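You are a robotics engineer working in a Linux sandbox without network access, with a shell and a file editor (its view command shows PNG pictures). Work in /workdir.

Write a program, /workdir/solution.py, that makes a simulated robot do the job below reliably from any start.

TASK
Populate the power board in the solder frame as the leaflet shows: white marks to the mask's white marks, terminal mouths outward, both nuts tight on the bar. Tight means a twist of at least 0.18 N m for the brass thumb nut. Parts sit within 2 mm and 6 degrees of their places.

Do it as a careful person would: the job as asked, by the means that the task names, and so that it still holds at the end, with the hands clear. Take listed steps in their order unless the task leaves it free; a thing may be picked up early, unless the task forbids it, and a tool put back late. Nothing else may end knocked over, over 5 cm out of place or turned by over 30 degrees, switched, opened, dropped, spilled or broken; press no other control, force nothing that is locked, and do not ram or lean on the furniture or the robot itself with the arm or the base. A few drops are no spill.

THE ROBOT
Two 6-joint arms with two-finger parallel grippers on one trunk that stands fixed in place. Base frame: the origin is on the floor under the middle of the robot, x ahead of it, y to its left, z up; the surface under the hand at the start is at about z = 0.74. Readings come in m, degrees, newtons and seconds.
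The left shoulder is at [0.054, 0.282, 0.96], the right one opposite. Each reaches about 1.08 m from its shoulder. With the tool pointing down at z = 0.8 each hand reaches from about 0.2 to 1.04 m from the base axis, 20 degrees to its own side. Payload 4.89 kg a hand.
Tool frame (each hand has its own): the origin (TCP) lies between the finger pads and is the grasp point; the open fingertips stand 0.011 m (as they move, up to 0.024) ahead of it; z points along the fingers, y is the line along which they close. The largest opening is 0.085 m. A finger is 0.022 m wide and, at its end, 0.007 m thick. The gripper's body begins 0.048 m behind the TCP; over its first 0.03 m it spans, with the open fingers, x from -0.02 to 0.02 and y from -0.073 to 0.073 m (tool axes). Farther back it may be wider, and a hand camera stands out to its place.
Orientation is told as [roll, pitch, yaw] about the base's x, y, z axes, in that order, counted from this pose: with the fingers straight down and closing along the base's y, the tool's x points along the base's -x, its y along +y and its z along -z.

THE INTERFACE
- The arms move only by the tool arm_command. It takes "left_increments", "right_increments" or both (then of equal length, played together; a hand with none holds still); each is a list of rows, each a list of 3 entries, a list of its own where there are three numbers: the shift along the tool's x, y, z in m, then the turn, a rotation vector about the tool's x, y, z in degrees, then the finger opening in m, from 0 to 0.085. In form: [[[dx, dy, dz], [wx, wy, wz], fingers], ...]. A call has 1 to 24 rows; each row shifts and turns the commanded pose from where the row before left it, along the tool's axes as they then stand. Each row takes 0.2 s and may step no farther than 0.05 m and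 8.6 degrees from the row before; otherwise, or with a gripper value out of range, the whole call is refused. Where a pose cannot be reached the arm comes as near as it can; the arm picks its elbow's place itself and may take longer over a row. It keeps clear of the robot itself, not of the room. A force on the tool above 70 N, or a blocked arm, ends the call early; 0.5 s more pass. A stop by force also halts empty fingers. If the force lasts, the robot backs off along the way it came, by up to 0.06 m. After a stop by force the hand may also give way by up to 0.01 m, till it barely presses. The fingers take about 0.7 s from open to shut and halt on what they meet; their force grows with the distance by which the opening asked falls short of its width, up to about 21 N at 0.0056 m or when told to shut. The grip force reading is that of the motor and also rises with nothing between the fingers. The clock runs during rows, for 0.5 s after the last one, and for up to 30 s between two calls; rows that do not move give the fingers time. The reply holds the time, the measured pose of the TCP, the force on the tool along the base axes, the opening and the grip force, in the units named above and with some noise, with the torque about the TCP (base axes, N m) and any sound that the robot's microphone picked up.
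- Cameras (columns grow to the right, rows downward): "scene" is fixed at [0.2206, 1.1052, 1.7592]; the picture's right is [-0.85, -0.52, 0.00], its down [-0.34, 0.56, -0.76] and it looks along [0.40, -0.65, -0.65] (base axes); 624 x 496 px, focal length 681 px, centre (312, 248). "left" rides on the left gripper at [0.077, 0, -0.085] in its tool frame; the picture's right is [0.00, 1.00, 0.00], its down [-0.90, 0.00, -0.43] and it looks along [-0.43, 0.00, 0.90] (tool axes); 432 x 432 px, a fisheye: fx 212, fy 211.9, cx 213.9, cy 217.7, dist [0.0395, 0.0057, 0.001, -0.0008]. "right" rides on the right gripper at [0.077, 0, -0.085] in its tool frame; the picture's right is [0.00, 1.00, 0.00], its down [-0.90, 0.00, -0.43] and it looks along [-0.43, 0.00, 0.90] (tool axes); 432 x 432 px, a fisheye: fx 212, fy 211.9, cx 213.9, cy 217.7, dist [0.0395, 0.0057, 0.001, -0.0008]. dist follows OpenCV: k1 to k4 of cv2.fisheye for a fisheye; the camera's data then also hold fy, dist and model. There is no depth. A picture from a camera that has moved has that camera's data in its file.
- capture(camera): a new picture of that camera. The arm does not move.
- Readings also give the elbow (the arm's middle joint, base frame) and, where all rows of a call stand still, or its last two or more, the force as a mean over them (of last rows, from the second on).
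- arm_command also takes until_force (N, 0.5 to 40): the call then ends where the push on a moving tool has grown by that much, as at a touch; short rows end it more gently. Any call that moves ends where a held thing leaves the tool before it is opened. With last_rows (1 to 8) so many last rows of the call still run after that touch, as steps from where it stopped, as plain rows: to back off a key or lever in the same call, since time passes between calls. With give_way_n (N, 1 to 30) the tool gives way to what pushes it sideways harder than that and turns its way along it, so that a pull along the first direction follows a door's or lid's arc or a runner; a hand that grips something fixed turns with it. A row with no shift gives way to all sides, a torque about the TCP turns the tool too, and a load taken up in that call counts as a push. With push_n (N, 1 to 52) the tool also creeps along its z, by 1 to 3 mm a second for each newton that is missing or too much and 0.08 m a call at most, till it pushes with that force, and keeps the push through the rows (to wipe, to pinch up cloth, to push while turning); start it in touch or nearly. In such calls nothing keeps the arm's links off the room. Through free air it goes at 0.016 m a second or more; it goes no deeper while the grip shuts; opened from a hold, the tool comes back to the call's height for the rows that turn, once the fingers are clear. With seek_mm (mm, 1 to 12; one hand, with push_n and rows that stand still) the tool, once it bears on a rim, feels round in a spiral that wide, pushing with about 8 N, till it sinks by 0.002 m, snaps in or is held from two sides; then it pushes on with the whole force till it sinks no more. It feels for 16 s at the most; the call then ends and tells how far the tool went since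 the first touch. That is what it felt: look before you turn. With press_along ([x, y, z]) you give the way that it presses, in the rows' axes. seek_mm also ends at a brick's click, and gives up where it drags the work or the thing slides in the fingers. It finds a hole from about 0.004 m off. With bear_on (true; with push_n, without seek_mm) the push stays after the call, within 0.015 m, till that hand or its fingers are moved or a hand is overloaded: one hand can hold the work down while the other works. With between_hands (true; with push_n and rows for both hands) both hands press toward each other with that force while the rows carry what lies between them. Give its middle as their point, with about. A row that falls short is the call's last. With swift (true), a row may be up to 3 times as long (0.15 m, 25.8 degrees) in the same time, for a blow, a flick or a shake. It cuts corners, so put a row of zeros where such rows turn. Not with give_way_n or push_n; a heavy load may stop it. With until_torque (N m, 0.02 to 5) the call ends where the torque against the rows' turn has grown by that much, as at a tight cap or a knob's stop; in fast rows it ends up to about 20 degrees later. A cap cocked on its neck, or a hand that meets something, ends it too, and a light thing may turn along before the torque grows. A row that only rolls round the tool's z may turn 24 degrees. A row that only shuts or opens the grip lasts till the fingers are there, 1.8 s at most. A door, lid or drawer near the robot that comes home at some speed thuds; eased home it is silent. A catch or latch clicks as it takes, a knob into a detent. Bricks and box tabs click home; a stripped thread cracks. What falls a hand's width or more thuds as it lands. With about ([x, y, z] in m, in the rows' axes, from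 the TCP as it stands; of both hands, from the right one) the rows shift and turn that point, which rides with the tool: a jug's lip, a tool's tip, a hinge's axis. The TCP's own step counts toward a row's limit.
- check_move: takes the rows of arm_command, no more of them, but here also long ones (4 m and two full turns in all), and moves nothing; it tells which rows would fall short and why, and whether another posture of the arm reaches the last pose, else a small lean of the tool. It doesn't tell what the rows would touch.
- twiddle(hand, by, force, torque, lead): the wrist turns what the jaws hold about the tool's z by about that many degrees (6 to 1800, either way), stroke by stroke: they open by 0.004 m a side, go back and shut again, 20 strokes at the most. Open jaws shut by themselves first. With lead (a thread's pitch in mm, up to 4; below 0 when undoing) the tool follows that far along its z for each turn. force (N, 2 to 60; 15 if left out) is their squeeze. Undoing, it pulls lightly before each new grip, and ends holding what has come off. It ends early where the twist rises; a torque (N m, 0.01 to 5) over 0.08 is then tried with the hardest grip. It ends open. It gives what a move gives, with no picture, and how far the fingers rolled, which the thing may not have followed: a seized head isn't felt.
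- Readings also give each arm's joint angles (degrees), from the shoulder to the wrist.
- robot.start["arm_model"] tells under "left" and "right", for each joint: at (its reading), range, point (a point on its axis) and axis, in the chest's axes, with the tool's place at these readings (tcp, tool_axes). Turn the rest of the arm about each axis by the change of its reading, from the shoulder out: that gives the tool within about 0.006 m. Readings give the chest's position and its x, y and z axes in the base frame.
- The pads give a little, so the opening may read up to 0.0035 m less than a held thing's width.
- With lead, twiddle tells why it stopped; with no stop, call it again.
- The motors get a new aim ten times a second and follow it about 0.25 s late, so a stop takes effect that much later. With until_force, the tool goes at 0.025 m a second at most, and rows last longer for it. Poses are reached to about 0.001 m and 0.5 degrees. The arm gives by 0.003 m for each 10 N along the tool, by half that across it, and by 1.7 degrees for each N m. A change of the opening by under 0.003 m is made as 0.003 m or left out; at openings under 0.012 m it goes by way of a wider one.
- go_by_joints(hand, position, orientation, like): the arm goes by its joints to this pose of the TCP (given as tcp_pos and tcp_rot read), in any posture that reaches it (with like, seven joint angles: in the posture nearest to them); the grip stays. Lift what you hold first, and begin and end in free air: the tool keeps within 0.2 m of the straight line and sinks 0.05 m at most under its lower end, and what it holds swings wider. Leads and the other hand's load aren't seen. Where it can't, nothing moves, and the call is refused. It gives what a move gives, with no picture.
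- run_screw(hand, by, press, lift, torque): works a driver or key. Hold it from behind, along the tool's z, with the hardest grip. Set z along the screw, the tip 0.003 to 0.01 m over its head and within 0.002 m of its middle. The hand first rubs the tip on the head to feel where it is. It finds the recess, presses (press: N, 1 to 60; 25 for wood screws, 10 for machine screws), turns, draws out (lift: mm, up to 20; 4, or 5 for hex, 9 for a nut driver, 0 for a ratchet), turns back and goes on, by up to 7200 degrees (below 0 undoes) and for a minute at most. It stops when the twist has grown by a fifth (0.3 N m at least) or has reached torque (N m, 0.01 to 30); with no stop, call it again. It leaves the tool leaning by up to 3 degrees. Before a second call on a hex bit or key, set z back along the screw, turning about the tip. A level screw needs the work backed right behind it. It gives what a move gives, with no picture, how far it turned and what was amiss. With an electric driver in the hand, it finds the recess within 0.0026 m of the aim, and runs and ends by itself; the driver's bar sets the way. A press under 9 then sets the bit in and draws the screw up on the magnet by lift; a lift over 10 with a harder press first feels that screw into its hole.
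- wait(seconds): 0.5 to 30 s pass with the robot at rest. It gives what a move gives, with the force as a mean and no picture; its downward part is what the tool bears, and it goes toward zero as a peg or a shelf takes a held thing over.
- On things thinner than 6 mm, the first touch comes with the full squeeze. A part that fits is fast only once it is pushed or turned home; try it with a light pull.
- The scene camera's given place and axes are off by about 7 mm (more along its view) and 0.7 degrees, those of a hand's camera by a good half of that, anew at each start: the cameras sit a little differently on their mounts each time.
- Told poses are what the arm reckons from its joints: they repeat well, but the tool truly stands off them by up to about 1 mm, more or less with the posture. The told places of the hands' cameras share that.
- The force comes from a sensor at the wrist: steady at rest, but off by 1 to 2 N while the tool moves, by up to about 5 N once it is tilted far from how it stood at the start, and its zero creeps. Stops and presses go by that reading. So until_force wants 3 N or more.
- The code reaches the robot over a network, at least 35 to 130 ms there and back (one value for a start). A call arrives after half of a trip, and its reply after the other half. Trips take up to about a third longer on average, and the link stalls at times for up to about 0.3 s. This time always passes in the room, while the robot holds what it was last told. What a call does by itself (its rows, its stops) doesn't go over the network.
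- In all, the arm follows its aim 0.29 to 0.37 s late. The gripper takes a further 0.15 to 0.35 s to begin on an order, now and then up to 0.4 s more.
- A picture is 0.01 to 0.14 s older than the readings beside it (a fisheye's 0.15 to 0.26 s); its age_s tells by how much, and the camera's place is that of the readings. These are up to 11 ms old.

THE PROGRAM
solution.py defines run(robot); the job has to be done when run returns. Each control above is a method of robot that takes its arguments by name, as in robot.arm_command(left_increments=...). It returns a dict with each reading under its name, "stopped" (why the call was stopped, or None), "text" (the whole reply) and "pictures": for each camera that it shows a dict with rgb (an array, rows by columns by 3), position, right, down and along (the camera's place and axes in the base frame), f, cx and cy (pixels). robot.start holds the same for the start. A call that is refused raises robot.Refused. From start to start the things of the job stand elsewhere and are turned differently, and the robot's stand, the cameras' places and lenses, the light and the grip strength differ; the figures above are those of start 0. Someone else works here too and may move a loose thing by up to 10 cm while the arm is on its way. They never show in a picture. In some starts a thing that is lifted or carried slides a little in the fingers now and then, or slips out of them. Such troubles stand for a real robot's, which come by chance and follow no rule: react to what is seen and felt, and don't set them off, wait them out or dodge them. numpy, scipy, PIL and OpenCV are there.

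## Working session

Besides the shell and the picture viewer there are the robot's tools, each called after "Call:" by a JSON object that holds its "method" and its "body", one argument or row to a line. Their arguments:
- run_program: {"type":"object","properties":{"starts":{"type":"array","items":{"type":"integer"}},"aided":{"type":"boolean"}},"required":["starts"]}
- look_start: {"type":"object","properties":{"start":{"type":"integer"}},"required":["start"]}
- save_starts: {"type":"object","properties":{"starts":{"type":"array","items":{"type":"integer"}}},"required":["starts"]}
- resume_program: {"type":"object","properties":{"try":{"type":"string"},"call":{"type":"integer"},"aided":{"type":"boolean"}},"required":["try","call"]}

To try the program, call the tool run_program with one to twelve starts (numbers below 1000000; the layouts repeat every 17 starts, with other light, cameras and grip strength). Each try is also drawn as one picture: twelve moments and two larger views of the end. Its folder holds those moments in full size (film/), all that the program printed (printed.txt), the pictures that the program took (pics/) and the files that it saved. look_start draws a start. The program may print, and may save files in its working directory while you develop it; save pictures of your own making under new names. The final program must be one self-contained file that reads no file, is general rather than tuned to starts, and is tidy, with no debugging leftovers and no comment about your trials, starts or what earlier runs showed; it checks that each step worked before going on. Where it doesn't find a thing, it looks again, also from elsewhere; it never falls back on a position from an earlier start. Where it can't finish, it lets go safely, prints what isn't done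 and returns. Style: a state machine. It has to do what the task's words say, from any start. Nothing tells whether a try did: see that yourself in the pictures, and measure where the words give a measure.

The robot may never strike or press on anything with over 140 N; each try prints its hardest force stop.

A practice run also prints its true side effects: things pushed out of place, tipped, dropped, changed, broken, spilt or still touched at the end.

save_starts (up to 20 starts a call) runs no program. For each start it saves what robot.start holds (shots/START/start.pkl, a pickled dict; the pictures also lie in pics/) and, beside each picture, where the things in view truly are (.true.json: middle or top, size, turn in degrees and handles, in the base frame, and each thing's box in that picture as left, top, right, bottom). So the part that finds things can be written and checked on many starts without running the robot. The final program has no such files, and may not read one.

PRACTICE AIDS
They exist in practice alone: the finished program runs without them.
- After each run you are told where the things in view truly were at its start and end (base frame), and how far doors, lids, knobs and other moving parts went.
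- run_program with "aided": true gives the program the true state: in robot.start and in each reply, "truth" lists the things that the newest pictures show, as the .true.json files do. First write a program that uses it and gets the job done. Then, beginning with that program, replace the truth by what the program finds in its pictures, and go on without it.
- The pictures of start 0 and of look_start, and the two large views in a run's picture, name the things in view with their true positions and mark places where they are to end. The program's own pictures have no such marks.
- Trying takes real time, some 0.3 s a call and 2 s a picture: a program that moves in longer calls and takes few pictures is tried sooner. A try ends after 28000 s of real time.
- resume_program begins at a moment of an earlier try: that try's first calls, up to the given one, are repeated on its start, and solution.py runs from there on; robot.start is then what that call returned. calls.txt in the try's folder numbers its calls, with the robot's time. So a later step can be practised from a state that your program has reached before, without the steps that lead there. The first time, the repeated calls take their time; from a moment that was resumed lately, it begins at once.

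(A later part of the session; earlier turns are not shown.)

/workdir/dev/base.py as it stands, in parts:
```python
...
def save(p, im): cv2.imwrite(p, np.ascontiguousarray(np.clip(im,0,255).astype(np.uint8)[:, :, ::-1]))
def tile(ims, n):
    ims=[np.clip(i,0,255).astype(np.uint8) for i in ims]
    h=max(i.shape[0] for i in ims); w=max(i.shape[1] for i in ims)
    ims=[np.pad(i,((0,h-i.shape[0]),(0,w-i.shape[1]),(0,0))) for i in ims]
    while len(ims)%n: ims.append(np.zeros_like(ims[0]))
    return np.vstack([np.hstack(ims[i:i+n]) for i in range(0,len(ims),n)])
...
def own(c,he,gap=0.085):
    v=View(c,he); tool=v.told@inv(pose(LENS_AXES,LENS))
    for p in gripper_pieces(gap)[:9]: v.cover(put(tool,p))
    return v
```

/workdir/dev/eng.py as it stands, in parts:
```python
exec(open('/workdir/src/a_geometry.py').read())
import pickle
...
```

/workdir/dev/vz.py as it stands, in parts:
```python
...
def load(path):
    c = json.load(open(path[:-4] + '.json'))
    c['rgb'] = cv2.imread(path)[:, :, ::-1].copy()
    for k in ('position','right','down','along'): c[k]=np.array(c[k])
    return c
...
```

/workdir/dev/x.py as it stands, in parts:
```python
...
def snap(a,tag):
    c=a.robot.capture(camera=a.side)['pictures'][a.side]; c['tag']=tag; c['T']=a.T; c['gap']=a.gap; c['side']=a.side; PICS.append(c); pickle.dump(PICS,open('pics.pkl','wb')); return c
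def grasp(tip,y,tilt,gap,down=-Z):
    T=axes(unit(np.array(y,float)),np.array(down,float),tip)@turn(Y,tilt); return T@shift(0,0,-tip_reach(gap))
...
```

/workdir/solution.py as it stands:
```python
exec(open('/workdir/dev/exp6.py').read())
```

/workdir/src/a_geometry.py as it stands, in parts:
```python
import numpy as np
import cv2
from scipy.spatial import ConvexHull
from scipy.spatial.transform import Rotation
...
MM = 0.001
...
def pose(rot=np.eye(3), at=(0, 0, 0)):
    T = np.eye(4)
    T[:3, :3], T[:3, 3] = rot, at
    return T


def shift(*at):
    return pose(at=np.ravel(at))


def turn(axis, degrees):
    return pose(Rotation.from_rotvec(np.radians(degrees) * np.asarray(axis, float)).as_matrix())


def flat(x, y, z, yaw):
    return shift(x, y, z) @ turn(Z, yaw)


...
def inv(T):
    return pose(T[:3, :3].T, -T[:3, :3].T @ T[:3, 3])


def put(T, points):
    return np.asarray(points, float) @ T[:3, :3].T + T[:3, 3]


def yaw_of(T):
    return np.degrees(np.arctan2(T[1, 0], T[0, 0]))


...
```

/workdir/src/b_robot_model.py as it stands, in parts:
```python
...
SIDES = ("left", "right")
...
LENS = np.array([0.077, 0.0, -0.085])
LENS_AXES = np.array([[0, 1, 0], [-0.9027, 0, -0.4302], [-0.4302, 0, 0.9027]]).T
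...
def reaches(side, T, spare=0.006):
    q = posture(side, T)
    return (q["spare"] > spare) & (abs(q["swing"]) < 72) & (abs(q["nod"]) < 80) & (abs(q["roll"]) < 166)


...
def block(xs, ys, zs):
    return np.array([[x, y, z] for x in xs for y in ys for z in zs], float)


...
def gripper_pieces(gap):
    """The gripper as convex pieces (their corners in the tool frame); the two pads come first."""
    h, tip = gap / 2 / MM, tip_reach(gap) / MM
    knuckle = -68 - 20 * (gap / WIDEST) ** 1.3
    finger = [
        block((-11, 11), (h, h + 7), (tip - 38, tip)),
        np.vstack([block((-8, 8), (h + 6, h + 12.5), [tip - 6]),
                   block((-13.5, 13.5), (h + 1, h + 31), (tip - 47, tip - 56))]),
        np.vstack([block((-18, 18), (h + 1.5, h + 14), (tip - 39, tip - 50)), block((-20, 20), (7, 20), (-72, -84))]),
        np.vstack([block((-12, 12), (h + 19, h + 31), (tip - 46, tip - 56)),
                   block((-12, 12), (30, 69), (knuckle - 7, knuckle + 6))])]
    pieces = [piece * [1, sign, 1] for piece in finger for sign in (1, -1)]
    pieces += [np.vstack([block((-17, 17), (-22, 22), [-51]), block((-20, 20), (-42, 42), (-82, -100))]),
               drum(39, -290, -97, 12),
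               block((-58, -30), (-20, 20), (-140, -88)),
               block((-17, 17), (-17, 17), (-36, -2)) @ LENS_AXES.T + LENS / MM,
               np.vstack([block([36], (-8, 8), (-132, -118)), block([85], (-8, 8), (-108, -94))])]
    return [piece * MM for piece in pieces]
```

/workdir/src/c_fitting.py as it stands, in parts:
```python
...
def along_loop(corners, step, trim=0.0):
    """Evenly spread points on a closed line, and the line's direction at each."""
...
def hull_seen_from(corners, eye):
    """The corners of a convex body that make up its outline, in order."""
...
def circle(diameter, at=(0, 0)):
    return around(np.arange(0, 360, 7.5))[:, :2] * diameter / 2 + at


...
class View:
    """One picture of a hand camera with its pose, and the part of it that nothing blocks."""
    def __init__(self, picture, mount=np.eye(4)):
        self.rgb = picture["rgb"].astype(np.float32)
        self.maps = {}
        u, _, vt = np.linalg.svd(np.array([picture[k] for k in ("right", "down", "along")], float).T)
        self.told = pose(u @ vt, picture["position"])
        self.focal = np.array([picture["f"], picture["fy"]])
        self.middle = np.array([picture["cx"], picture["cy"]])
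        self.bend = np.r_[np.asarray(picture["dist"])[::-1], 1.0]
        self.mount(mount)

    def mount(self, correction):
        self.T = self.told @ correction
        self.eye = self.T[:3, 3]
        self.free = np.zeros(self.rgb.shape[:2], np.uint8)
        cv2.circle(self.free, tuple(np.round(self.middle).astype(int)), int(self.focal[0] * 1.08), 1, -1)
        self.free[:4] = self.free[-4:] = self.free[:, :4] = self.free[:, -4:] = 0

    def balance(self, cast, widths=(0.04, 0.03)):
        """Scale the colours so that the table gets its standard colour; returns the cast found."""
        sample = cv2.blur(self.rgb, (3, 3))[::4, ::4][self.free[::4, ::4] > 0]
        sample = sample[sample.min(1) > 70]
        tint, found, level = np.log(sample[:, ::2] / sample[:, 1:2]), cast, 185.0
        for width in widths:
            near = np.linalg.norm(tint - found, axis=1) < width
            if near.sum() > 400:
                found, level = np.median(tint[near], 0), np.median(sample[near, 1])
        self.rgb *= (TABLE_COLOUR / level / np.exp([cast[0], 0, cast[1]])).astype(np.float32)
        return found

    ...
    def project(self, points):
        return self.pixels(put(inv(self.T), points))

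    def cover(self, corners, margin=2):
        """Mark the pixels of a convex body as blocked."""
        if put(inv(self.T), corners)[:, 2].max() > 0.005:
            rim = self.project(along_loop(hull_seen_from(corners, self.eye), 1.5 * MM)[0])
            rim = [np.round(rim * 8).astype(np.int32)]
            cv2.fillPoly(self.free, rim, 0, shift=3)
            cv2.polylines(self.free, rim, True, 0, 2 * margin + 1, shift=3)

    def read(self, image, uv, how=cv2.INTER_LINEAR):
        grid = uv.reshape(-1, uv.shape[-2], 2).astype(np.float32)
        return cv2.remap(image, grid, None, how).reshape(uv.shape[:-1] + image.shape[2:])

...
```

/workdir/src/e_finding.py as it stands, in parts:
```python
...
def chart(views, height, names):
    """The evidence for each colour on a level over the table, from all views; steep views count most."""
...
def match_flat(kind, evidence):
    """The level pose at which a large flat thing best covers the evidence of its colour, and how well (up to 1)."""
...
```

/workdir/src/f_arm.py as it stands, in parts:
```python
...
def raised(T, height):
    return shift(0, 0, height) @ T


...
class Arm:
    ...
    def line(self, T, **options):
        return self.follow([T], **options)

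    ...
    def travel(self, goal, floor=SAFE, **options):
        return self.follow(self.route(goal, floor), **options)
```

```bash
cd /workdir; cat src/f_arm.py dev/base.py dev/x.py dev/exp6.py dev/cal1.py
```

```text
# ---------------------------------------------------------------- moving an arm

SAFE = TABLE + 0.072
ROW_STEP, ROW_TURN, ROWS = 0.046, 8.2, 24


def between(A, B, share):
    spin = cv2.Rodrigues(A[:3, :3].T @ B[:3, :3])[0].ravel()
    return pose(A[:3, :3] @ cv2.Rodrigues(spin * share)[0], A[:3, 3] + share * (B[:3, 3] - A[:3, 3]))


def raised(T, height):
    return shift(0, 0, height) @ T


def heading_of(side, T):
    across = posture(side, T)["across"] * [1, 1 if side == "left" else -1, 1]
    return np.degrees(np.arctan2(-across[0], across[1]))


def wrist_rotation(side, heading, nod, swing, roll):
    """The tool's rotation for these joint values (the inverse of posture)."""
    across = around(heading + 90.0)
    nod, swing, roll = np.radians([nod, swing, roll])
    link = around(float(heading)) * np.cos(nod) + Z * np.sin(nod)
    z = np.cross(across, link) * np.cos(swing) + across * np.sin(swing)
    x = -link * np.cos(roll) + np.cross(z, link) * np.sin(roll)
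    mirror = np.array([1, 1 if side == "left" else -1, 1])
    return axes(np.cross(z * mirror, x * mirror), z * mirror)[:3, :3]


def gaze(target, yaw, tilt, distance):
    """The tool pose from which its camera has the target just clear of the fingers."""
    camera = (turn(Z, yaw) @ turn(Y, -tilt))[:3, :3] @ HAND_DOWN @ LENS_AXES
    return pose(camera, target - distance * camera @ [0, -0.12, 0.993]) @ inv(pose(LENS_AXES, LENS))


def within_reach(side, T, spare=0.004):
    """The pose (or stack of poses), drawn in toward the shoulder as far as the arm needs."""
    T = T.copy()
    hip = HIP * [1, 1 if side == "left" else -1, 1]
    for _ in range(3):
        q = posture(side, T)
        T[..., :3, 3] -= unit((q["centre"] - hip) * [1, 1, 0]) * np.maximum(spare - q["spare"], 0)[..., None]
    return T


class Arm:
    """One arm with its gripper and camera. Moves are sent as steps from the measured pose."""

    def __init__(self, robot, side):
        self.robot, self.side = robot, side
        self.mount = np.eye(4)
        self.opening = WIDEST
        self.load = np.zeros((0, 3))
        self.note(robot.start)
        self.aim = self.T

    def note(self, reply):
        key = self.side + "_"
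        self.T = tool_pose(reply[key + "tcp_pos"], reply[key + "tcp_rot"])
        self.force = np.array(reply[key + "contact_force"])
        self.torque = np.array(reply[key + "wrist_torque"])
        self.gap = reply[key + "finger_gap"]
        self.stopped, self.text = reply["stopped"], reply["text"]

    def send(self, poses, still=0, **options):
        """Go through these poses; False if the robot ended the move early."""
        rows, last = [], self.aim
        for T in poses:
            step = inv(last) @ T
            rows.append([step[:3, 3].tolist(), np.degrees(cv2.Rodrigues(step[:3, :3])[0].ravel()).tolist(),
                         float(self.opening)])
            last = T
        rows += [[[0.0] * 3, [0.0] * 3, float(self.opening)]] * still
        for first in range(0, len(rows), ROWS):
            self.note(self.robot.arm_command(**{self.side + "_increments": rows[first:first + ROWS]}, **options))
            if self.stopped:
                self.aim = self.T
                return False
        self.aim = between(last, self.T, 0.7)
        return True

    def follow(self, corners, step=ROW_STEP, swing=ROW_TURN, **options):
        poses, last = [], self.aim
        for T in corners:
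            n = int(max(apart(last, T) / step, angle_between(last, T) / swing)) + 1
            poses += [between(last, T, (k + 1) / n) for k in range(n)]
            last = T
        return self.send(poses, **options)

    def line(self, T, **options):
        return self.follow([T], **options)

    def fingers(self, opening):
        self.opening = float(np.clip(opening, 0, WIDEST))
        self.send([], still=2)

    def corners(self):
        return np.vstack(gripper_pieces(self.opening if not len(self.load) else self.gap) + [self.load])

    def route(self, goal, floor=SAFE):
        """Poses from here to the goal: up, across above the floor within the wrist's range, and down."""
        corners = self.corners()

        def clear(T):
            return within_reach(self.side, raised(T, max(floor - put(T, corners)[:, 2].min(), 0)))

        start, end = clear(self.T), clear(goal)
        joints = [np.array([heading_of(self.side, T)] + [posture(self.side, T)[k] for k in ("nod", "swing", "roll")])
                  for T in (start, end)]
        swing = joints[1] - joints[0]
        n = int(max(apart(start, end) / (0.9 * ROW_STEP), 1.1 * angle_between(start, end) / ROW_TURN,
                    1.1 * np.linalg.norm([*swing[1:3], swing[3] + swing[0]]) / ROW_TURN)) + 1
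        across = [clear(pose(wrist_rotation(self.side, *(joints[0] + s * swing)), between(start, end, s)[:3, 3]))
                  for s in np.arange(1, n) / n]
        way = [start] * (apart(start, self.T) > MM) + across + [end] * (apart(end, goal) > MM) + [goal]
        return way

    def travel(self, goal, floor=SAFE, **options):
        return self.follow(self.route(goal, floor), **options)

import glob, pickle, sys, json, time
for _f in sorted(glob.glob('/workdir/src/[a-y]_*.py')): exec(compile(open(_f).read(), _f, 'exec'))
np.set_printoptions(precision=3,suppress=True,linewidth=170)
def save(p, im): cv2.imwrite(p, np.ascontiguousarray(np.clip(im,0,255).astype(np.uint8)[:, :, ::-1]))
def tile(ims, n):
    ims=[np.clip(i,0,255).astype(np.uint8) for i in ims]
    h=max(i.shape[0] for i in ims); w=max(i.shape[1] for i in ims)
    ims=[np.pad(i,((0,h-i.shape[0]),(0,w-i.shape[1]),(0,0))) for i in ims]
    while len(ims)%n: ims.append(np.zeros_like(ims[0]))
    return np.vstack([np.hstack(ims[i:i+n]) for i in range(0,len(ims),n)])
def ortho(v,T,w,h,res):
    u,vv=np.meshgrid((np.arange(w)-(w-1)/2)*res,-(np.arange(h)-(h-1)/2)*res)
    return v.read(v.rgb,v.project(put(T,np.stack([u,vv,0*u],-1))),cv2.INTER_CUBIC)
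def zoom(v,at,size=0.06,n=300,things=(),marks=(),free=False,text=None):
    """virtual pinhole crop; things = [(T,pieces)]"""
    at=np.array(at,float); a=unit(at-v.eye); up=Z if abs(a[2])<0.97 else X
    ex=unit(np.cross(a,up)); ey=np.cross(a,ex); res=size/n
    u,w=np.meshgrid((np.arange(n)-(n-1)/2)*res,(np.arange(n)-(n-1)/2)*res)
    uv=v.project(at+u[...,None]*ex+w[...,None]*ey); im=v.read(v.rgb,uv,cv2.INTER_CUBIC)
    if free: im[~v.clear(uv)]=im[~v.clear(uv)]*0.7+[0,0,70]
    im=np.clip(im,0,255).astype(np.uint8).copy(); D=np.linalg.norm(at-v.eye)
    def px(P): q=P-v.eye; return np.c_[q@ex,q@ey]/(q@a)[:,None]*D/res+(n-1)/2
    for T,pcs in things:
        for p in pcs:
            for q in px(put(T,p.edges(put(inv(T),v.eye))[0])): cv2.circle(im,(int(q[0]*8),int(q[1]*8)),5,(0,255,0),-1,cv2.LINE_AA,3)
    if len(marks):
        for q in px(np.array(marks)): cv2.circle(im,(int(q[0]*8),int(q[1]*8)),16,(255,0,255),1,cv2.LINE_AA,3)
    if text: cv2.putText(im,text,(3,12),0,0.4,(255,255,0),1,cv2.LINE_AA)
    return im
def own(c,he,gap=0.085):
    v=View(c,he); tool=v.told@inv(pose(LENS_AXES,LENS))
    for p in gripper_pieces(gap)[:9]: v.cover(put(tool,p))
    return v
exec(open('/workdir/dev/base.py').read())
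heL,heR,Tb,Tm=pickle.load(open('/workdir/dev/cal0.pkl','rb')); TT=pickle.load(open('/workdir/dev/TT0.pkl','rb')); Tf,Tn,Tc=pickle.load(open('/workdir/dev/TT1.pkl','rb'))
HE=dict(left=heL,right=heR)
def err(a,T): e=inv(T)@a.T; return '%s %s'%(((a.T[:3,3]-T[:3,3])*1000).round(1),np.degrees(cv2.Rodrigues(e[:3,:3])[0].ravel()).round(1))
def st(a,tag=''): print(tag,a.side,(a.T[:3,3]*1000).round(1),'e',err(a,a.aim),'f',a.force,'t',a.torque,'gap %.1f'%(a.gap*1000),(a.stopped or '')[:150],[l for l in a.text.split('\n') if 'sound' in l or 'hear' in l or 'micro' in l])
PICS=[]
def snap(a,tag):
    c=a.robot.capture(camera=a.side)['pictures'][a.side]; c['tag']=tag; c['T']=a.T; c['gap']=a.gap; c['side']=a.side; PICS.append(c); pickle.dump(PICS,open('pics.pkl','wb')); return c
def grasp(tip,y,tilt,gap,down=-Z):
    T=axes(unit(np.array(y,float)),np.array(down,float),tip)@turn(Y,tilt); return T@shift(0,0,-tip_reach(gap))
def pick(a,G,w,tag,up=0.06):
    print('PICK',tag,reaches(a.side,G),posture(a.side,G)['spare'])
    a.opening=w+0.01; a.travel(raised(G,0.04),still=1); st(a,'over'); a.line(G,until_force=4,still=1); st(a,'down'); a.fingers(0); st(a,'shut'); T=a.T
    a.line(raised(a.aim,up),step=0.02,still=2); st(a,'up'); return T
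def lower(a,G,top,tag,steps=(0.012,0.008,0.006,0.004,0.003,0.002,0.001,0,-0.001,-0.002,-0.003,-0.004),lim=5):
    print('PLACE',tag,reaches(a.side,G),posture(a.side,G)['spare'])
    a.travel(raised(G,top),floor=TABLE+0.07,still=3); st(a,'over'); snap(a,tag+' over'); f0=a.force
    for h in steps:
        a.line(raised(G,h),still=2,step=0.01); st(a,' h%.0f'%(h*1000))
        if np.linalg.norm(a.force-f0)>lim: break
    snap(a,tag+' down')
def leave(a,w,tag):
    a.fingers(w+0.006); st(a,'open'); a.line(raised(a.aim,0.05),step=0.02); snap(a,tag+' left')
exec(open('/workdir/dev/x.py').read())
OUT=[]; TR={}
def cap(a,tag):
    r=a.robot.capture(camera=a.side); c=r['pictures'][a.side]; c.update(tag=tag,T=a.T,gap=a.gap,side=a.side); OUT.append(c)
    for t in r.get('truth',[]): TR[(t['name'],tuple(np.round(t['centre'],2)))]=t
def run(robot):
    A=[Arm(robot,s) for s in SIDES]
    for t in robot.start['truth']: TR[(t['name'],tuple(np.round(t['centre'],2)))]=t
    for a,sg,ys in zip(A,(1,-1),((.62,.4,.18),(-.48,-.26,-.04))):
        a.travel(tool_pose([.55,.48*sg,1.0],[0,0,0]))
    for a,sg,ys in zip(A,(1,-1),((.62,.4,.18),(-.48,-.26,-.04))):
        for x,yy in ((.72,ys),(.96,ys[::-1])):
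            for y in yy:
                a.travel(within_reach(a.side,gaze(np.array([x,y,TABLE]),0,0 if x<.8 else 5,.27),0.01),still=1); cap(a,'survey')
        f=[t for t in TR.values() if 'frame' in t['name']][0]; F=np.array(f['centre'])*[1,1,0]+TABLE*Z
        for yaw,tilt,d in ((0,30,.19),(-60,10,.19),(-120,0,.2),(0,-15,.24),(60,10,.19),(120,0,.2)):
            T=gaze(F+[0,.04*sg,0],yaw,tilt,d); T=within_reach(a.side,raised(T,max(0,SAFE+.01-put(T,a.corners())[:,2].min())),0.01)
            a.travel(T,still=1); cap(a,'cal')
        a.travel(tool_pose([.55,.48*sg,1.0],[0,0,0]))
    pickle.dump((OUT,list(TR.values())),open('survey.pkl','wb'))
exec(open('/workdir/dev/eng.py').read())
from scipy.optimize import least_squares
V=pickle.load(open('dev/views1.pkl','rb'))
def run(name,T0,w,h,feat,thick):
    vs=[View(c) for c in V[name]]
    x=np.zeros(14)
    P,D=rect(w,h,0)
    for it,L in enumerate((14,10,6,4,3,2,2)):
        T=T0@twist(x[6:12]); M=[]
        for v in vs:
            v.T=v.told@twist(x[:6])
            ok,n,c,b=edges(v,T,P,D,L,feat); ok&=b>np.median(b)*0.5
            out=np.cross(D,Z); away=((put(inv(T),v.T[:3,3])-P)*out).sum(1)<0
            Q=P-np.outer(~away,[0,0,thick])
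            M.append((Q[ok],n[ok],c[ok],out[ok]))
        def f(x,each=False):
            T=T0@twist(x[6:12])
            r=[(v.pix(put(inv(v.told@twist(x[:6]))@T,Q+x[12]*o))*n).sum(1)-c for v,(Q,n,c,o) in zip(vs,M)]
            return r if each else np.r_[np.concatenate(r),x[13],x[8]*10]
        x=least_squares(f,x,loss='cauchy',f_scale=max(0.3,L/5),x_scale=1e-3).x
    print(name,'he',x[:3]*1000,np.degrees(x[3:6]),'obj',x[6:9]*1000,np.degrees(x[9:12]),'grow',x[12]*1000)
    T=T0@twist(x[6:12])
    for v,(Q,n,c,o),r,cc in zip(vs,M,f(x,True),V[name]):
        g=lambda e:(v.pix(put(inv(v.T)@T@twist([e[0],e[1],e[2],0,0,e[3]]),Q+x[12]*o))*n).sum(1)-c
        s=least_squares(g,np.zeros(4),loss='cauchy',f_scale=0.3,x_scale=1e-3)
        print(len(r),'med %.2f -> %.2f'%(np.median(abs(r)),np.median(abs(s.fun))),T[:3,:3]@s.x[:3]*1000,'%.2f'%np.degrees(s.x[3]),cc['tcp'][2])
    return twist(x[:6]),T
heL,Tb=run('board',flat(0.962,0.515,0.7416,-155),0.2,0.128,lambda p:p[...,0],0.0016)
heR,Tm=run('mask',flat(0.94,-0.222,0.745,-91),0.23,0.136,lambda p:p[...,2],0.005)
pickle.dump((heL,heR,Tb,Tm),open('dev/cal0.pkl','wb'))
```

View /workdir/start0/pics/000_scene.png

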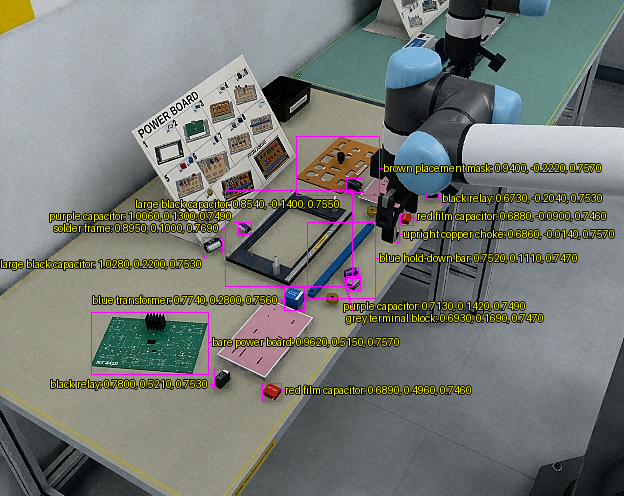

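```bash
cd /workdir; python - <<'E'
exec(open('dev/base.py').read())
P,TR=pickle.load(open('runs/012_start1/survey.pkl','rb'))
print(len(P),P[0].keys())
for t in TR: print({k:(np.round(v,3).tolist() if isinstance(v,(list,float)) and k not in('handles',) else v) for k,v in t.items() if k!='box'})
save('v/a.png',tile([cv2.resize(c['rgb'],(288,288),interpolation=cv2.INTER_AREA) for c in P],6))
E
ls shots/0 shots/0/pics
```

```text
24 dict_keys(['position', 'right', 'down', 'along', 'f', 'cx', 'cy', 'fy', 'dist', 'model', 'age_s', 'rgb', 'tag', 'T', 'gap', 'side'])
{'name': 'solder frame', 'centre': [0.842, 0.17, 0.769], 'size': [0.284, 0.168, 0.059], 'yaw': -85.0, 'tilt': 0, 'foot_top_z': [0.74, 0.799]}
{'name': 'blue transformer', 'centre': [0.644, 0.328, 0.756], 'size': [0.033, 0.028, 0.032], 'yaw': 141.0, 'tilt': 0, 'foot_top_z': [0.74, 0.771]}
{'name': 'large black capacitor', 'centre': [0.606, 0.514, 0.753], 'size': [0.025, 0.025, 0.04], 'yaw': 71.0, 'tilt': 90, 'foot_top_z': [0.736, 0.769]}
{'name': 'large black capacitor', 'centre': [0.662, 0.135, 0.753], 'size': [0.025, 0.025, 0.04], 'yaw': 113.0, 'tilt': 90, 'foot_top_z': [0.737, 0.768]}
{'name': 'upright copper choke', 'centre': [0.619, -0.242, 0.757], 'size': [0.026, 0.017, 0.035], 'yaw': 131.0, 'tilt': 0, 'foot_top_z': [0.74, 0.775]}
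{'name': 'red film capacitor', 'centre': [0.613, -0.175, 0.746], 'size': [0.027, 0.012, 0.026], 'yaw': -70.0, 'tilt': 90, 'foot_top_z': [0.74, 0.752]}
{'name': 'red film capacitor', 'centre': [0.66, 0.193, 0.746], 'size': [0.027, 0.012, 0.026], 'yaw': 126.0, 'tilt': 90, 'foot_top_z': [0.74, 0.752]}
{'name': 'purple capacitor', 'centre': [0.805, -0.299, 0.749], 'size': [0.018, 0.018, 0.032], 'yaw': 89.0, 'tilt': 90, 'foot_top_z': [0.74, 0.758]}
{'name': 'purple capacitor', 'centre': [0.801, 0.621, 0.749], 'size': [0.018, 0.018, 0.032], 'yaw': -51.0, 'tilt': 90, 'foot_top_z': [0.74, 0.758]}
{'name': 'black relay', 'centre': [0.7, 0.347, 0.747], 'size': [0.029, 0.014, 0.026], 'yaw': -42.0, 'tilt': 90, 'foot_top_z': [0.74, 0.754]}
{'name': 'black relay', 'centre': [0.648, 0.067, 0.753], 'size': [0.029, 0.014, 0.026], 'yaw': -165.0, 'tilt': 0, 'foot_top_z': [0.74, 0.766]}
{'name': 'grey terminal block', 'centre': [0.631, 0.414, 0.747], 'size': [0.024, 0.015, 0.026], 'yaw': 72.0, 'tilt': 90, 'foot_top_z': [0.74, 0.755]}
{'name': 'grey terminal block', 'centre': [0.69, -0.007, 0.747], 'size': [0.024, 0.015, 0.026], 'yaw': 86.0, 'tilt': 90, 'foot_top_z': [0.74, 0.755]}
{'name': 'bare power board', 'centre': [0.939, 0.482, 0.757], 'size': [0.2, 0.128, 0.034], 'yaw': -98.0, 'tilt': 0, 'foot_top_z': [0.74, 0.774]}
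{'name': 'brown placement mask', 'centre': [0.905, -0.154, 0.757], 'size': [0.23, 0.136, 0.035], 'yaw': -90.0, 'tilt': 0, 'foot_top_z': [0.74, 0.775]}
{'name': 'blue hold-down bar', 'centre': [0.714, 0.143, 0.747], 'size': [0.274, 0.016, 0.014], 'yaw': -91.0, 'tilt': 0, 'foot_top_z': [0.74, 0.754]}
{'name': 'brass thumb nut', 'centre': [0.627, 0.265, 0.748], 'size': [0.026, 0.026, 0.016], 'yaw': 68.0, 'tilt': 0, 'foot_top_z': [0.74, 0.756]}
shots/0:
pics
start.pkl

shots/0/pics:
000_left.json
000_left.png
000_left.true.json
000_right.json
000_right.png
000_right.true.json
000_scene.json
000_scene.png
000_scene.true.json
```

View /workdir/v/a.png

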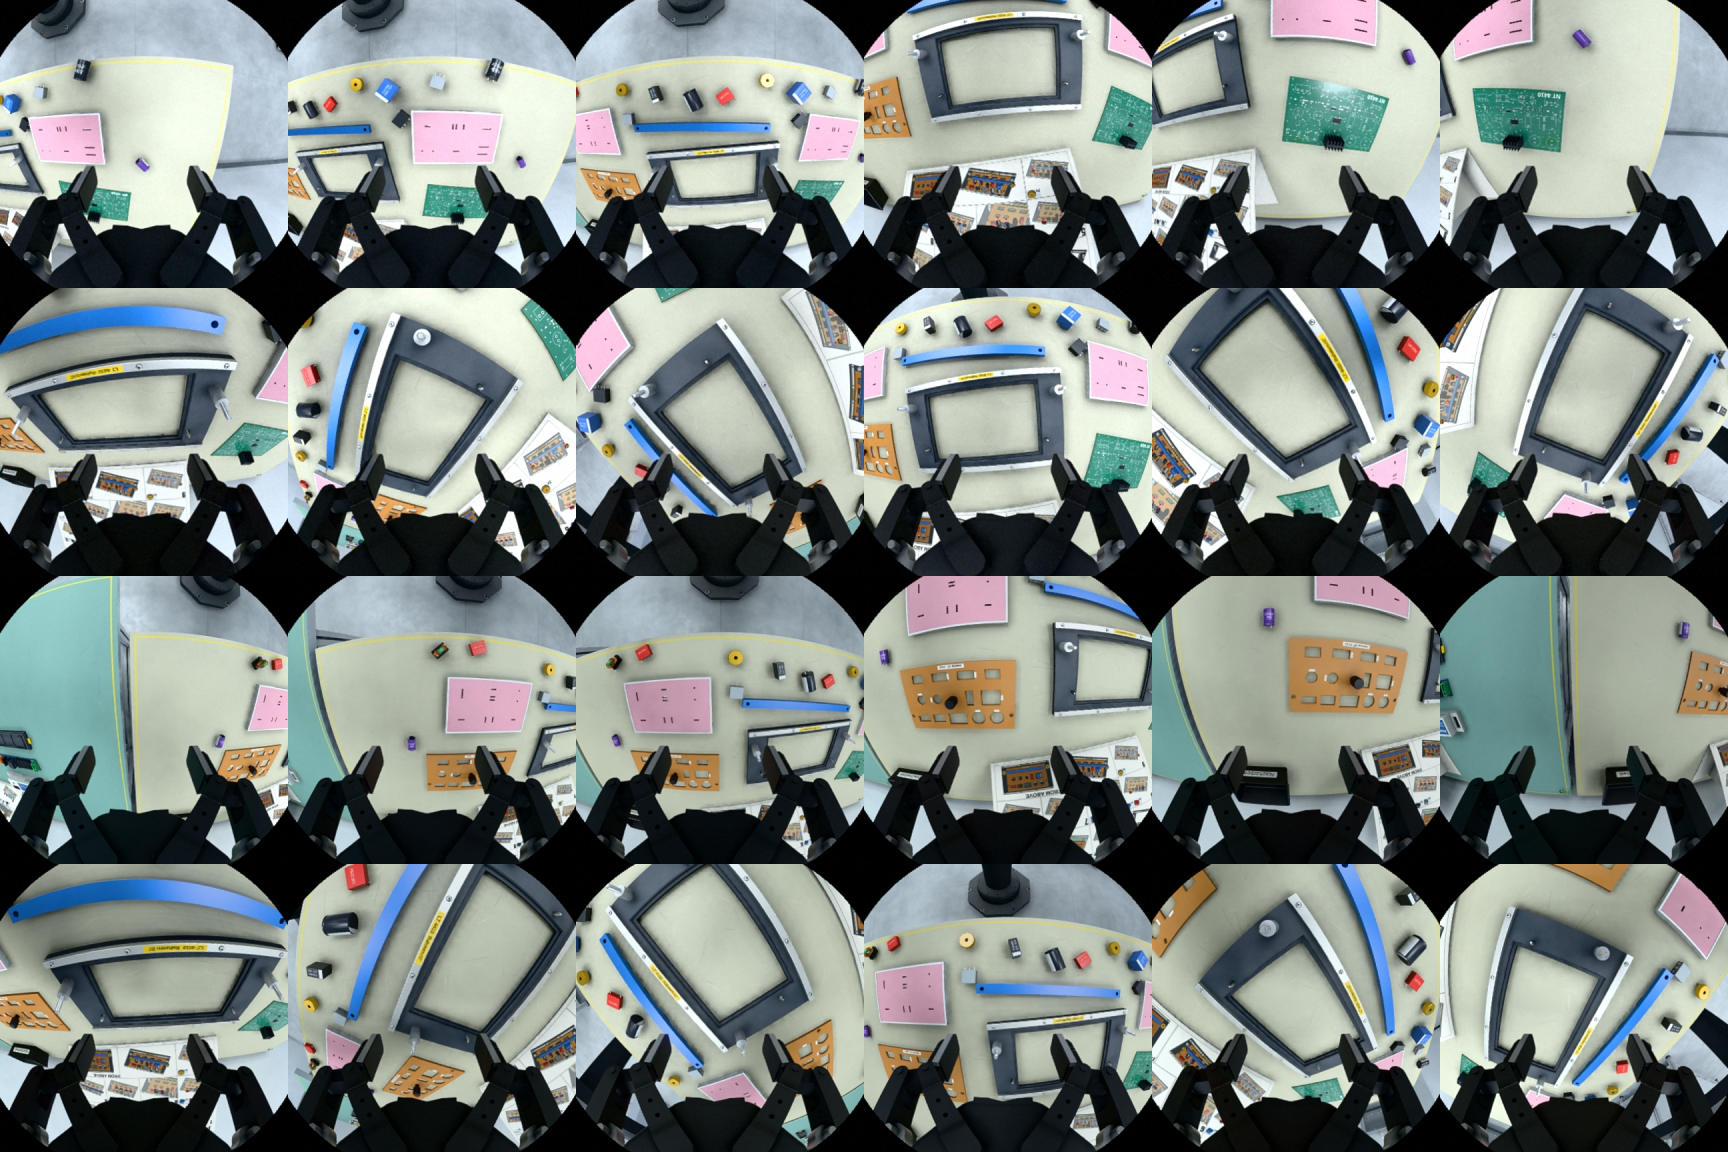

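```bash
cd /workdir; tail -5 runs/006_start0/calls.txt; cat > dev/exp7.py <<'E'
exec(open('/workdir/dev/x.py').read())
def run(robot):
    A=[Arm(robot,s) for s in SIDES]
    print(Tf, [a.T[:3,3] for a in A])
    a=min(A,key=lambda a:np.linalg.norm(a.T[:2,3]-Tf[:2,3])); 
    F=flat(Tf[0,3],Tf[1,3],TABLE,yaw_of(Tf)); u=F[:3,0]; v=F[:3,1]
    a.opening=0.027
    for off in (0,):
      for d in (3,7,11,15,20,25):
        tip=put(F,np.array([10+13.5+31,off,48-d])*MM)
        G=grasp(tip,-u,0,0.027)
        if d==3: a.travel(raised(G,0.03),still=2); snap(a,'over')
        a.line(G,still=3)
        a.line(shift(-0.026*u)@G,step=0.002,until_force=3)
        p=put(inv(F),a.T[:3,3])/MM
        print('depth',d,'thick %.1f'%(p[0]-10-a.gap*500),'model %.1f'%(7+5.5*min(d/6,1)+max(d-6,0)/41*18.5),p,a.force,a.gap,(a.stopped or '')[:60])
        a.line(G,still=1)
    # width profile: approach the knob with the side of a finger
    for yo in (3.5,9,14):
      for d in (8,16,24):
        tip=put(F,np.array([10+20,13.5+yo,48-d])*MM)
        G=grasp(tip,v,90*0,0.027)
        if not reaches(a.side,G): G=G@turn(Z,180)
        if d==8: a.travel(raised(G,0.03),still=2)
        a.line(G,still=3)
        a.line(shift(-0.016*u)@G,step=0.002,until_force=3)
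        p=put(inv(F),a.T[:3,3])/MM
        print('out',yo,'depth',d,'halfwidth %.1f'%(p[0]-10),p,a.force,(a.stopped or '')[:60])
        a.line(G,still=1)
E
echo "exec(open('/workdir/dev/exp7.py').read())" > solution.py; cat dev/exp4.py | head -40
```

```text
74 120.5 s arm_command
75 120.5 s capture
76 126.1 s arm_command
77 127.2 s arm_command
78 127.2 s capture
exec(open('/workdir/dev/x.py').read())
def extra(a): print([l for l in a.text.split('\n') if not l.startswith(('left_','right_','chest'))])
def run(robot):
    L,R=Arm(robot,'left'),Arm(robot,'right')
    Tbar=flat(.752,.111,.749,-91); pcs=[Body(block((-137,137),(-8,8),(-5,5)))]
    L.opening=0.05; L.travel(tool_pose([.78,.111,.86],[0,0,0]),still=1); v=own(snap(L,'bar'),heL,0.05)
    L.travel(tool_pose([.76,.111,.84],[0,0,90]),still=1); v2=own(snap(L,'bar'),heL,0.05)
    x,sh=fit_outline([v,v2],pcs,lambda x,k:Tbar@twist(x),[.003,.003,.001,1e-4,1e-4,.03]); Tbar=Tbar@twist(x); print(x,sh)
    G=grasp([0,0,-.005],[0,1,0],0,.016)
    T=pick(L,Tbar@G,.016,'bar'); inh=inv(T)@Tbar; L.load=put(inh,block((-.137,.137),(-.008,.008),(-.009,.005))); v=own(snap(L,'bar held'),heL,0.016)
    x,sh=fit_outline([v],pcs,lambda x,k:L.T@inh@twist(x),[.003,.001,.001,1e-4,.03,.003]); print(x,sh)
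    G=Tf@shift(0,-.044,.0373+.005)@inv(inh)
    lower(L,G,0.04,'bar',steps=(.028,.025,.023,.022,.021,.020,.018,.015,.01,.005,.002,0,-.001,-.002,-.003)); leave(L,.016,'bar'); L.load=np.zeros((0,3))
    L.opening=0.05; L.travel(tool_pose([.85,.17,.88],[0,0,0]),still=1); snap(L,'bar in')
    Tn=flat(.7165,.235,.74,-90); pcs=[Body(drum(13,6,16),(0.3,0,-1))]
    vs=[]
    for yw in (0,90):
        L.travel(tool_pose([.7165,.235,.83],[0,0,yw]),still=1); vs.append(own(snap(L,'nut'),heL,0.05))
    x,sh=fit_outline(vs,pcs,lambda x,k:Tn@twist(x),[.003,.003,.002,1e-4,1e-4,1e-4]); Tn=Tn@twist(x); print(x,sh)
    G=grasp([0,0,.005],[-1,0,0],0,.026)
    T=pick(L,Tn@G,.026,'nut'); inh=inv(T)@Tn
    G=Tf@shift(-.128,-.044,.0473)@inv(inh)
    lower(L,G,0.03,'nut',steps=(.016,.014,.013,.012,.011,.010,.009,.008,.007,.006,.005,.004,.002,0,-.001,-.002))
    for k in range(4):
        L.note(robot.twiddle(hand='left',by=720,lead=0.8,torque=0.25)); st(L,'tw'); extra(L); snap(L,'tw')
```

Call:
{"method": "resume_program", "body": {
  "try": "006_start0",
  "call": 77
}}

```text
start 0: the program ran to its end; ended at 204 s after 50 calls; force stops 0; side effects: pb board is still touched; picture: runs/013_start0/film.png
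truly, at the start (base frame, m): solder frame middle [0.895, 0.1, 0.769], turned -90.0 degrees; blue transformer middle [0.774, 0.28, 0.756], turned 3.0 degrees; large black capacitor middle [1.028, 0.22, 0.753], turned -20.0 degrees; large black capacitor middle [0.854, -0.14, 0.755], turned 88.0 degrees; upright copper choke middle [0.686, -0.014, 0.757], turned 98.0 degrees; red film capacitor middle [0.688, -0.09, 0.746], turned 99.0 degrees; red film capacitor middle [0.689, 0.496, 0.746], turned -1.0 degrees; purple capacitor middle [1.006, 0.13, 0.749], turned -106.0 degrees; purple capacitor middle [0.713, 0.142, 0.749], turned 148.0 degrees; black relay middle [0.78, 0.521, 0.753], turned 84.0 degrees; black relay middle [0.673, -0.204, 0.753], turned -149.0 degrees; grey terminal block middle [0.693, 0.169, 0.747], turned 85.0 degrees; grey terminal block middle [0.716, -0.344, 0.747], turned 84.0 degrees; bare power board middle [0.962, 0.515, 0.757], turned -155.0 degrees; brown placement mask middle [0.94, -0.222, 0.757], turned -91.0 degrees; blue hold-down bar middle [0.752, 0.111, 0.747], turned -91.0 degrees
truly, at the end (base frame, m): solder frame middle [0.895, 0.1, 0.769], turned -90.0 degrees; blue transformer middle [0.895, 0.171, 0.767], turned -90.0 degrees; large black capacitor middle [1.028, 0.22, 0.753], turned -20.0 degrees; large black capacitor middle [0.846, -0.14, 0.752], turned 87.0 degrees; upright copper choke middle [0.686, -0.014, 0.757], turned 98.0 degrees; red film capacitor middle [0.688, -0.09, 0.746], turned 99.0 degrees; red film capacitor middle [0.689, 0.496, 0.746], turned -1.0 degrees; purple capacitor middle [1.006, 0.13, 0.749], turned -106.0 degrees; purple capacitor middle [0.713, 0.142, 0.749], turned 148.0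 degrees; black relay middle [0.851, 0.126, 0.759], turned -90.0 degrees; black relay middle [0.673, -0.204, 0.753], turned -149.0 degrees; grey terminal block middle [0.693, 0.169, 0.747], turned 85.0 degrees; grey terminal block middle [0.716, -0.344, 0.747], turned 84.0 degrees; bare power board middle [0.896, 0.099, 0.765], turned -90.0 degrees; brown placement mask middle [0.895, 0.1, 0.77], turned -90.0 degrees; blue hold-down bar middle [0.752, 0.111, 0.747], turned -91.0 degrees
[[-0.002  1.     0.     0.895]
 [-1.    -0.002 -0.     0.1  ]
 [-0.    -0.     1.     0.74 ]
 [ 0.     0.     0.     1.   ]] [array([0.851, 0.171, 0.881]), array([ 0.601, -0.45 ,  0.951])]
depth 3 thick 5.3 model 9.8 [28.745 -0.002 69.4  ] [-0.1 -2.4  0.3] 0.0268 stopped in row 14 (left hand): the force on the tool changed
depth 7 thick 10.2 model 13.0 [33.645  0.207 65.4  ] [-0.3 -1.9  1.1] 0.0268 stopped in row 14 (left hand): the force on the tool changed
depth 11 thick 11.6 model 14.8 [35.045 -0.091 61.6  ] [ 0.6 -2.6 -0.3] 0.0268 stopped in row 12 (left hand): the force on the tool changed
depth 15 thick 13.1 model 16.6 [36.545 -0.088 57.   ] [ 0.  -2.4 -0.7] 0.0268 stopped in row 12 (left hand): the force on the tool changed
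depth 20 thick 13.3 model 18.8 [36.745 -0.188 51.6  ] [ 0.3 -1.9  0. ] 0.0268 stopped in row 11 (left hand): the force on the tool changed
depth 25 thick 13.4 model 21.1 [36.846 -0.588 47.   ] [ 0.5 -1.7 -0.4] 0.0268 stopped in row 11 (left hand): the force on the tool changed
out 3.5 depth 8 halfwidth 17.6 [27.615 17.896 64.7  ] [-0.3 -0.9 -0.3] stopped in row 4 (left hand): the force on the tool changed 
out 3.5 depth 16 halfwidth 17.5 [27.516 17.396 55.9  ] [ 0.1 -1.9  0.2] stopped in row 4 (left hand): the force on the tool changed 
out 3.5 depth 24 halfwidth 17.8 [27.817 16.697 47.5  ] [-0.2 -1.2 -0.1] stopped in row 4 (left hand): the force on the tool changed 
out 9 depth 8 halfwidth 17.8 [27.812 19.197 64.5  ] [-0.2 -1.3 -0.1] stopped in row 3 (left hand): the force on the tool changed 
out 9 depth 16 halfwidth 17.7 [27.71  20.797 55.6  ] [ 0.6 -0.9 -0.3] stopped in row 3 (left hand): the force on the tool changed 
out 9 depth 24 halfwidth 17.8 [27.809 21.097 48.3  ] [ 0.4 -1.5  0.3] stopped in row 3 (left hand): the force on the tool changed 
out 14 depth 8 halfwidth 9.8 [19.808 21.683 70.1  ] [ 0.4 -1.2  0.6] stopped in row 7 (left hand): the force on the tool changed 
out 14 depth 16 halfwidth 12.4 [22.406 23.288 65.6  ] [-1.   0.9  2.7] stopped in row 3 (left hand): the force on the tool changed 
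out 14 depth 24 halfwidth 13.9 [23.901 26.09  64.9  ] [-1.8 -0.5  2.8] stopped in row 3 (left hand): the force on the tool changed
```

```bash
cd /workdir; python - <<'E'
import re
s=open('src/b_robot_model.py').read()
old=s[s.index('    finger = ['):s.index('    pieces = [piece')]
new='''    finger = [
        block((-11, 11), (h, h + 7), (tip - 38, tip)),
        np.vstack([block((-8, 8), (h + 6, h + 11.5), [tip - 5.5]), block((-9, 9), (h + 6, h + 14.5), (tip - 15, tip - 38))]),
        np.vstack([block((-10, 10), (h + 6, h + 14.5), [tip - 29]),
                   block((-13.5, 13.5), (h + 1, h + 31), (tip - 47, tip - 56))]),
        np.vstack([block((-18, 18), (h + 1.5, h + 14), (tip - 39, tip - 50)), block((-20, 20), (7, 20), (-72, -84))]),
        np.vstack([block((-12, 12), (h + 19, h + 31), (tip - 46, tip - 56)),
                   block((-12, 12), (30, 69), (knuckle - 7, knuckle + 6))])]
'''
s=s.replace(old,new); open('src/b_robot_model.py','w').write(s)
s=open('src/c_fitting.py').read()
old=s[s.index('    def cover(self'):s.index('    def read(self')]
new='''    def without(self, bodies, margin=2):
        """The same view with the pixels of these convex bodies marked as blocked."""
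        other = copy.copy(self)
        other.free = self.free.copy()
        for corners in bodies:
            if put(inv(self.T), corners)[:, 2].max() > 0.005:
                rim = self.project(along_loop(hull_seen_from(corners, self.eye), 1.5 * MM)[0])
                rim = [np.round(rim * 8).astype(np.int32)]
                cv2.fillPoly(other.free, rim, 0, shift=3)
                cv2.polylines(other.free, rim, True, 0, 2 * margin + 1, shift=3)
        return other

'''
s=s.replace(old,new)
old=s[s.index('        self.mount(mount)\n'):s.index('    def balance')]
new='''        self.free = np.zeros(self.rgb.shape[:2], np.uint8)
        cv2.circle(self.free, tuple(np.round(self.middle).astype(int)), int(self.focal[0] * 1.08), 1, -1)
        self.free[:4] = self.free[-4:] = self.free[:, :4] = self.free[:, -4:] = 0
        self.mount(mount)

    def mount(self, correction):
        self.T = self.told @ correction
        self.eye = self.T[:3, 3]

'''
s=s.replace(old,new); open('src/c_fitting.py','w').write(s)
s=open('src/a_geometry.py').read()
s=s.replace('import numpy as np\nimport cv2\n','import copy\n\nimport cv2\nimport numpy as np\n'); open('src/a_geometry.py','w').write(s)
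s=open('dev/base.py').read()
s=s[:s.index('def own(')]+'''def own(c,he,gap=0.085,margin=2):
    v=View(c,he); tool=v.told@inv(pose(LENS_AXES,LENS))
    return v.without([put(tool,p) for p in gripper_pieces(gap)[:11]],margin)
'''
open('dev/base.py','w').write(s)
E
cat > dev/t1.py <<'E'
exec(open('/workdir/dev/base.py').read())
ims=[]
for S in (0,1,2):
    P,TR=pickle.load(open(f'runs/012_start{S}/survey.pkl','rb'))
    t0=time.time()
    casts={}
    for side in SIDES:
        f=[own(c,np.eye(4),margin=8).balance(np.array([0,-.13]),(.1,.06,.04,.03)) for c in P if c['side']==side and c['tag']=='survey']
        casts[side]=np.median(f,0); print(side,np.array(f).T)
    V=[own(c,np.eye(4),margin=8) for c in P]
    for v,c in zip(V,P): v.balance(casts[c['side']])
    sv=[v for v,c in zip(V,P) if c['tag']=='survey']
    ch=chart(sv,0.010,['slate','green','orange','blue','pink','white','table'])
    print('t',time.time()-t0)
    for k in (FRAME,BOARD,MASK,BAR,FOAM):
        t0=time.time(); T,sc=match_flat(k,ch[k.colour]); print(k.name,T[:3,3],round(yaw_of(T)),round(sc,2),'t %.2f'%(time.time()-t0),[(t['centre'],t['yaw']) for t in TR if k.name in t['name']])
    im=np.zeros(CHART_SHAPE+(3,))
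    for n,col in dict(table=(120,120,100),slate=(40,40,90),green=(0,200,0),orange=(255,140,0),blue=(0,80,255),pink=(255,150,200),white=(255,255,255)).items():
        im[ch[n]>0]=col
    ims.append(im[::-1,::-1])
save('v/a.png',tile(ims,1))
E
python dev/t1.py
```

```text
left [[ 0.006  0.007  0.007  0.007  0.006  0.005]
 [-0.113 -0.114 -0.116 -0.115 -0.115 -0.113]]
right [[ 0.001  0.002  0.003  0.003  0.002  0.   ]
 [-0.12  -0.121 -0.122 -0.12  -0.122 -0.12 ]]
t 2.1546807289123535
frame [0.896 0.102 0.74 ] 90 0.62 t 3.81 [([0.895, 0.1, 0.769], -90.0)]
board [0.966 0.518 0.74 ] 25 0.77 t 5.14 [([0.962, 0.515, 0.757], -155.0)]
mask [ 0.936 -0.22   0.74 ] 90 0.65 t 6.00 [([0.94, -0.222, 0.757], -91.0)]
bar [0.754 0.114 0.744] 88 0.7 t 5.95 [([0.962, 0.515, 0.757], -155.0), ([0.752, 0.111, 0.747], -91.0)]
foam [ 0.768 -0.188  0.74 ] 90 0.75 t 5.38 []
left [[-0.036 -0.036 -0.036 -0.037 -0.037 -0.038]
 [-0.073 -0.074 -0.076 -0.077 -0.077 -0.075]]
right [[-0.047 -0.046 -0.046 -0.046 -0.047 -0.049]
 [-0.091 -0.094 -0.093 -0.094 -0.094 -0.092]]
t 2.0289673805236816
frame [0.838 0.166 0.74 ] 98 0.47 t 4.30 [([0.842, 0.17, 0.769], -85.0)]
board [0.932 0.484 0.74 ] 82 0.72 t 6.01 [([0.939, 0.482, 0.757], -98.0)]
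mask [ 0.906 -0.158  0.74 ] 90 0.58 t 6.64 [([0.905, -0.154, 0.757], -90.0)]
bar [0.714 0.14  0.744] 90 0.9 t 6.20 [([0.939, 0.482, 0.757], -98.0), ([0.714, 0.143, 0.747], -91.0)]
foam [0.74 0.45 0.74] 90 0.78 t 5.69 []
left [[ 0.044  0.045  0.045  0.046  0.044  0.043]
 [-0.143 -0.144 -0.146 -0.149 -0.145 -0.144]]
right [[ 0.015  0.017  0.018  0.019  0.017  0.015]
 [-0.147 -0.148 -0.148 -0.15  -0.148 -0.145]]
t 1.9372243881225586
frame [0.86  0.116 0.74 ] 82 0.51 t 4.25 [([0.87, 0.119, 0.769], -100.0)]
board [0.888 0.468 0.74 ] 92 0.73 t 5.75 [([0.9, 0.469, 0.757], 93.0)]
mask [ 0.968 -0.294  0.74 ] 118 0.57 t 6.36 [([0.975, -0.286, 0.757], 117.0)]
bar [0.734 0.114 0.744] 90 0.79 t 6.52 [([0.9, 0.469, 0.757], 93.0), ([0.739, 0.117, 0.747], -91.0)]
foam [ 0.716 -0.198  0.74 ] 90 0.77 t 5.53 []
```

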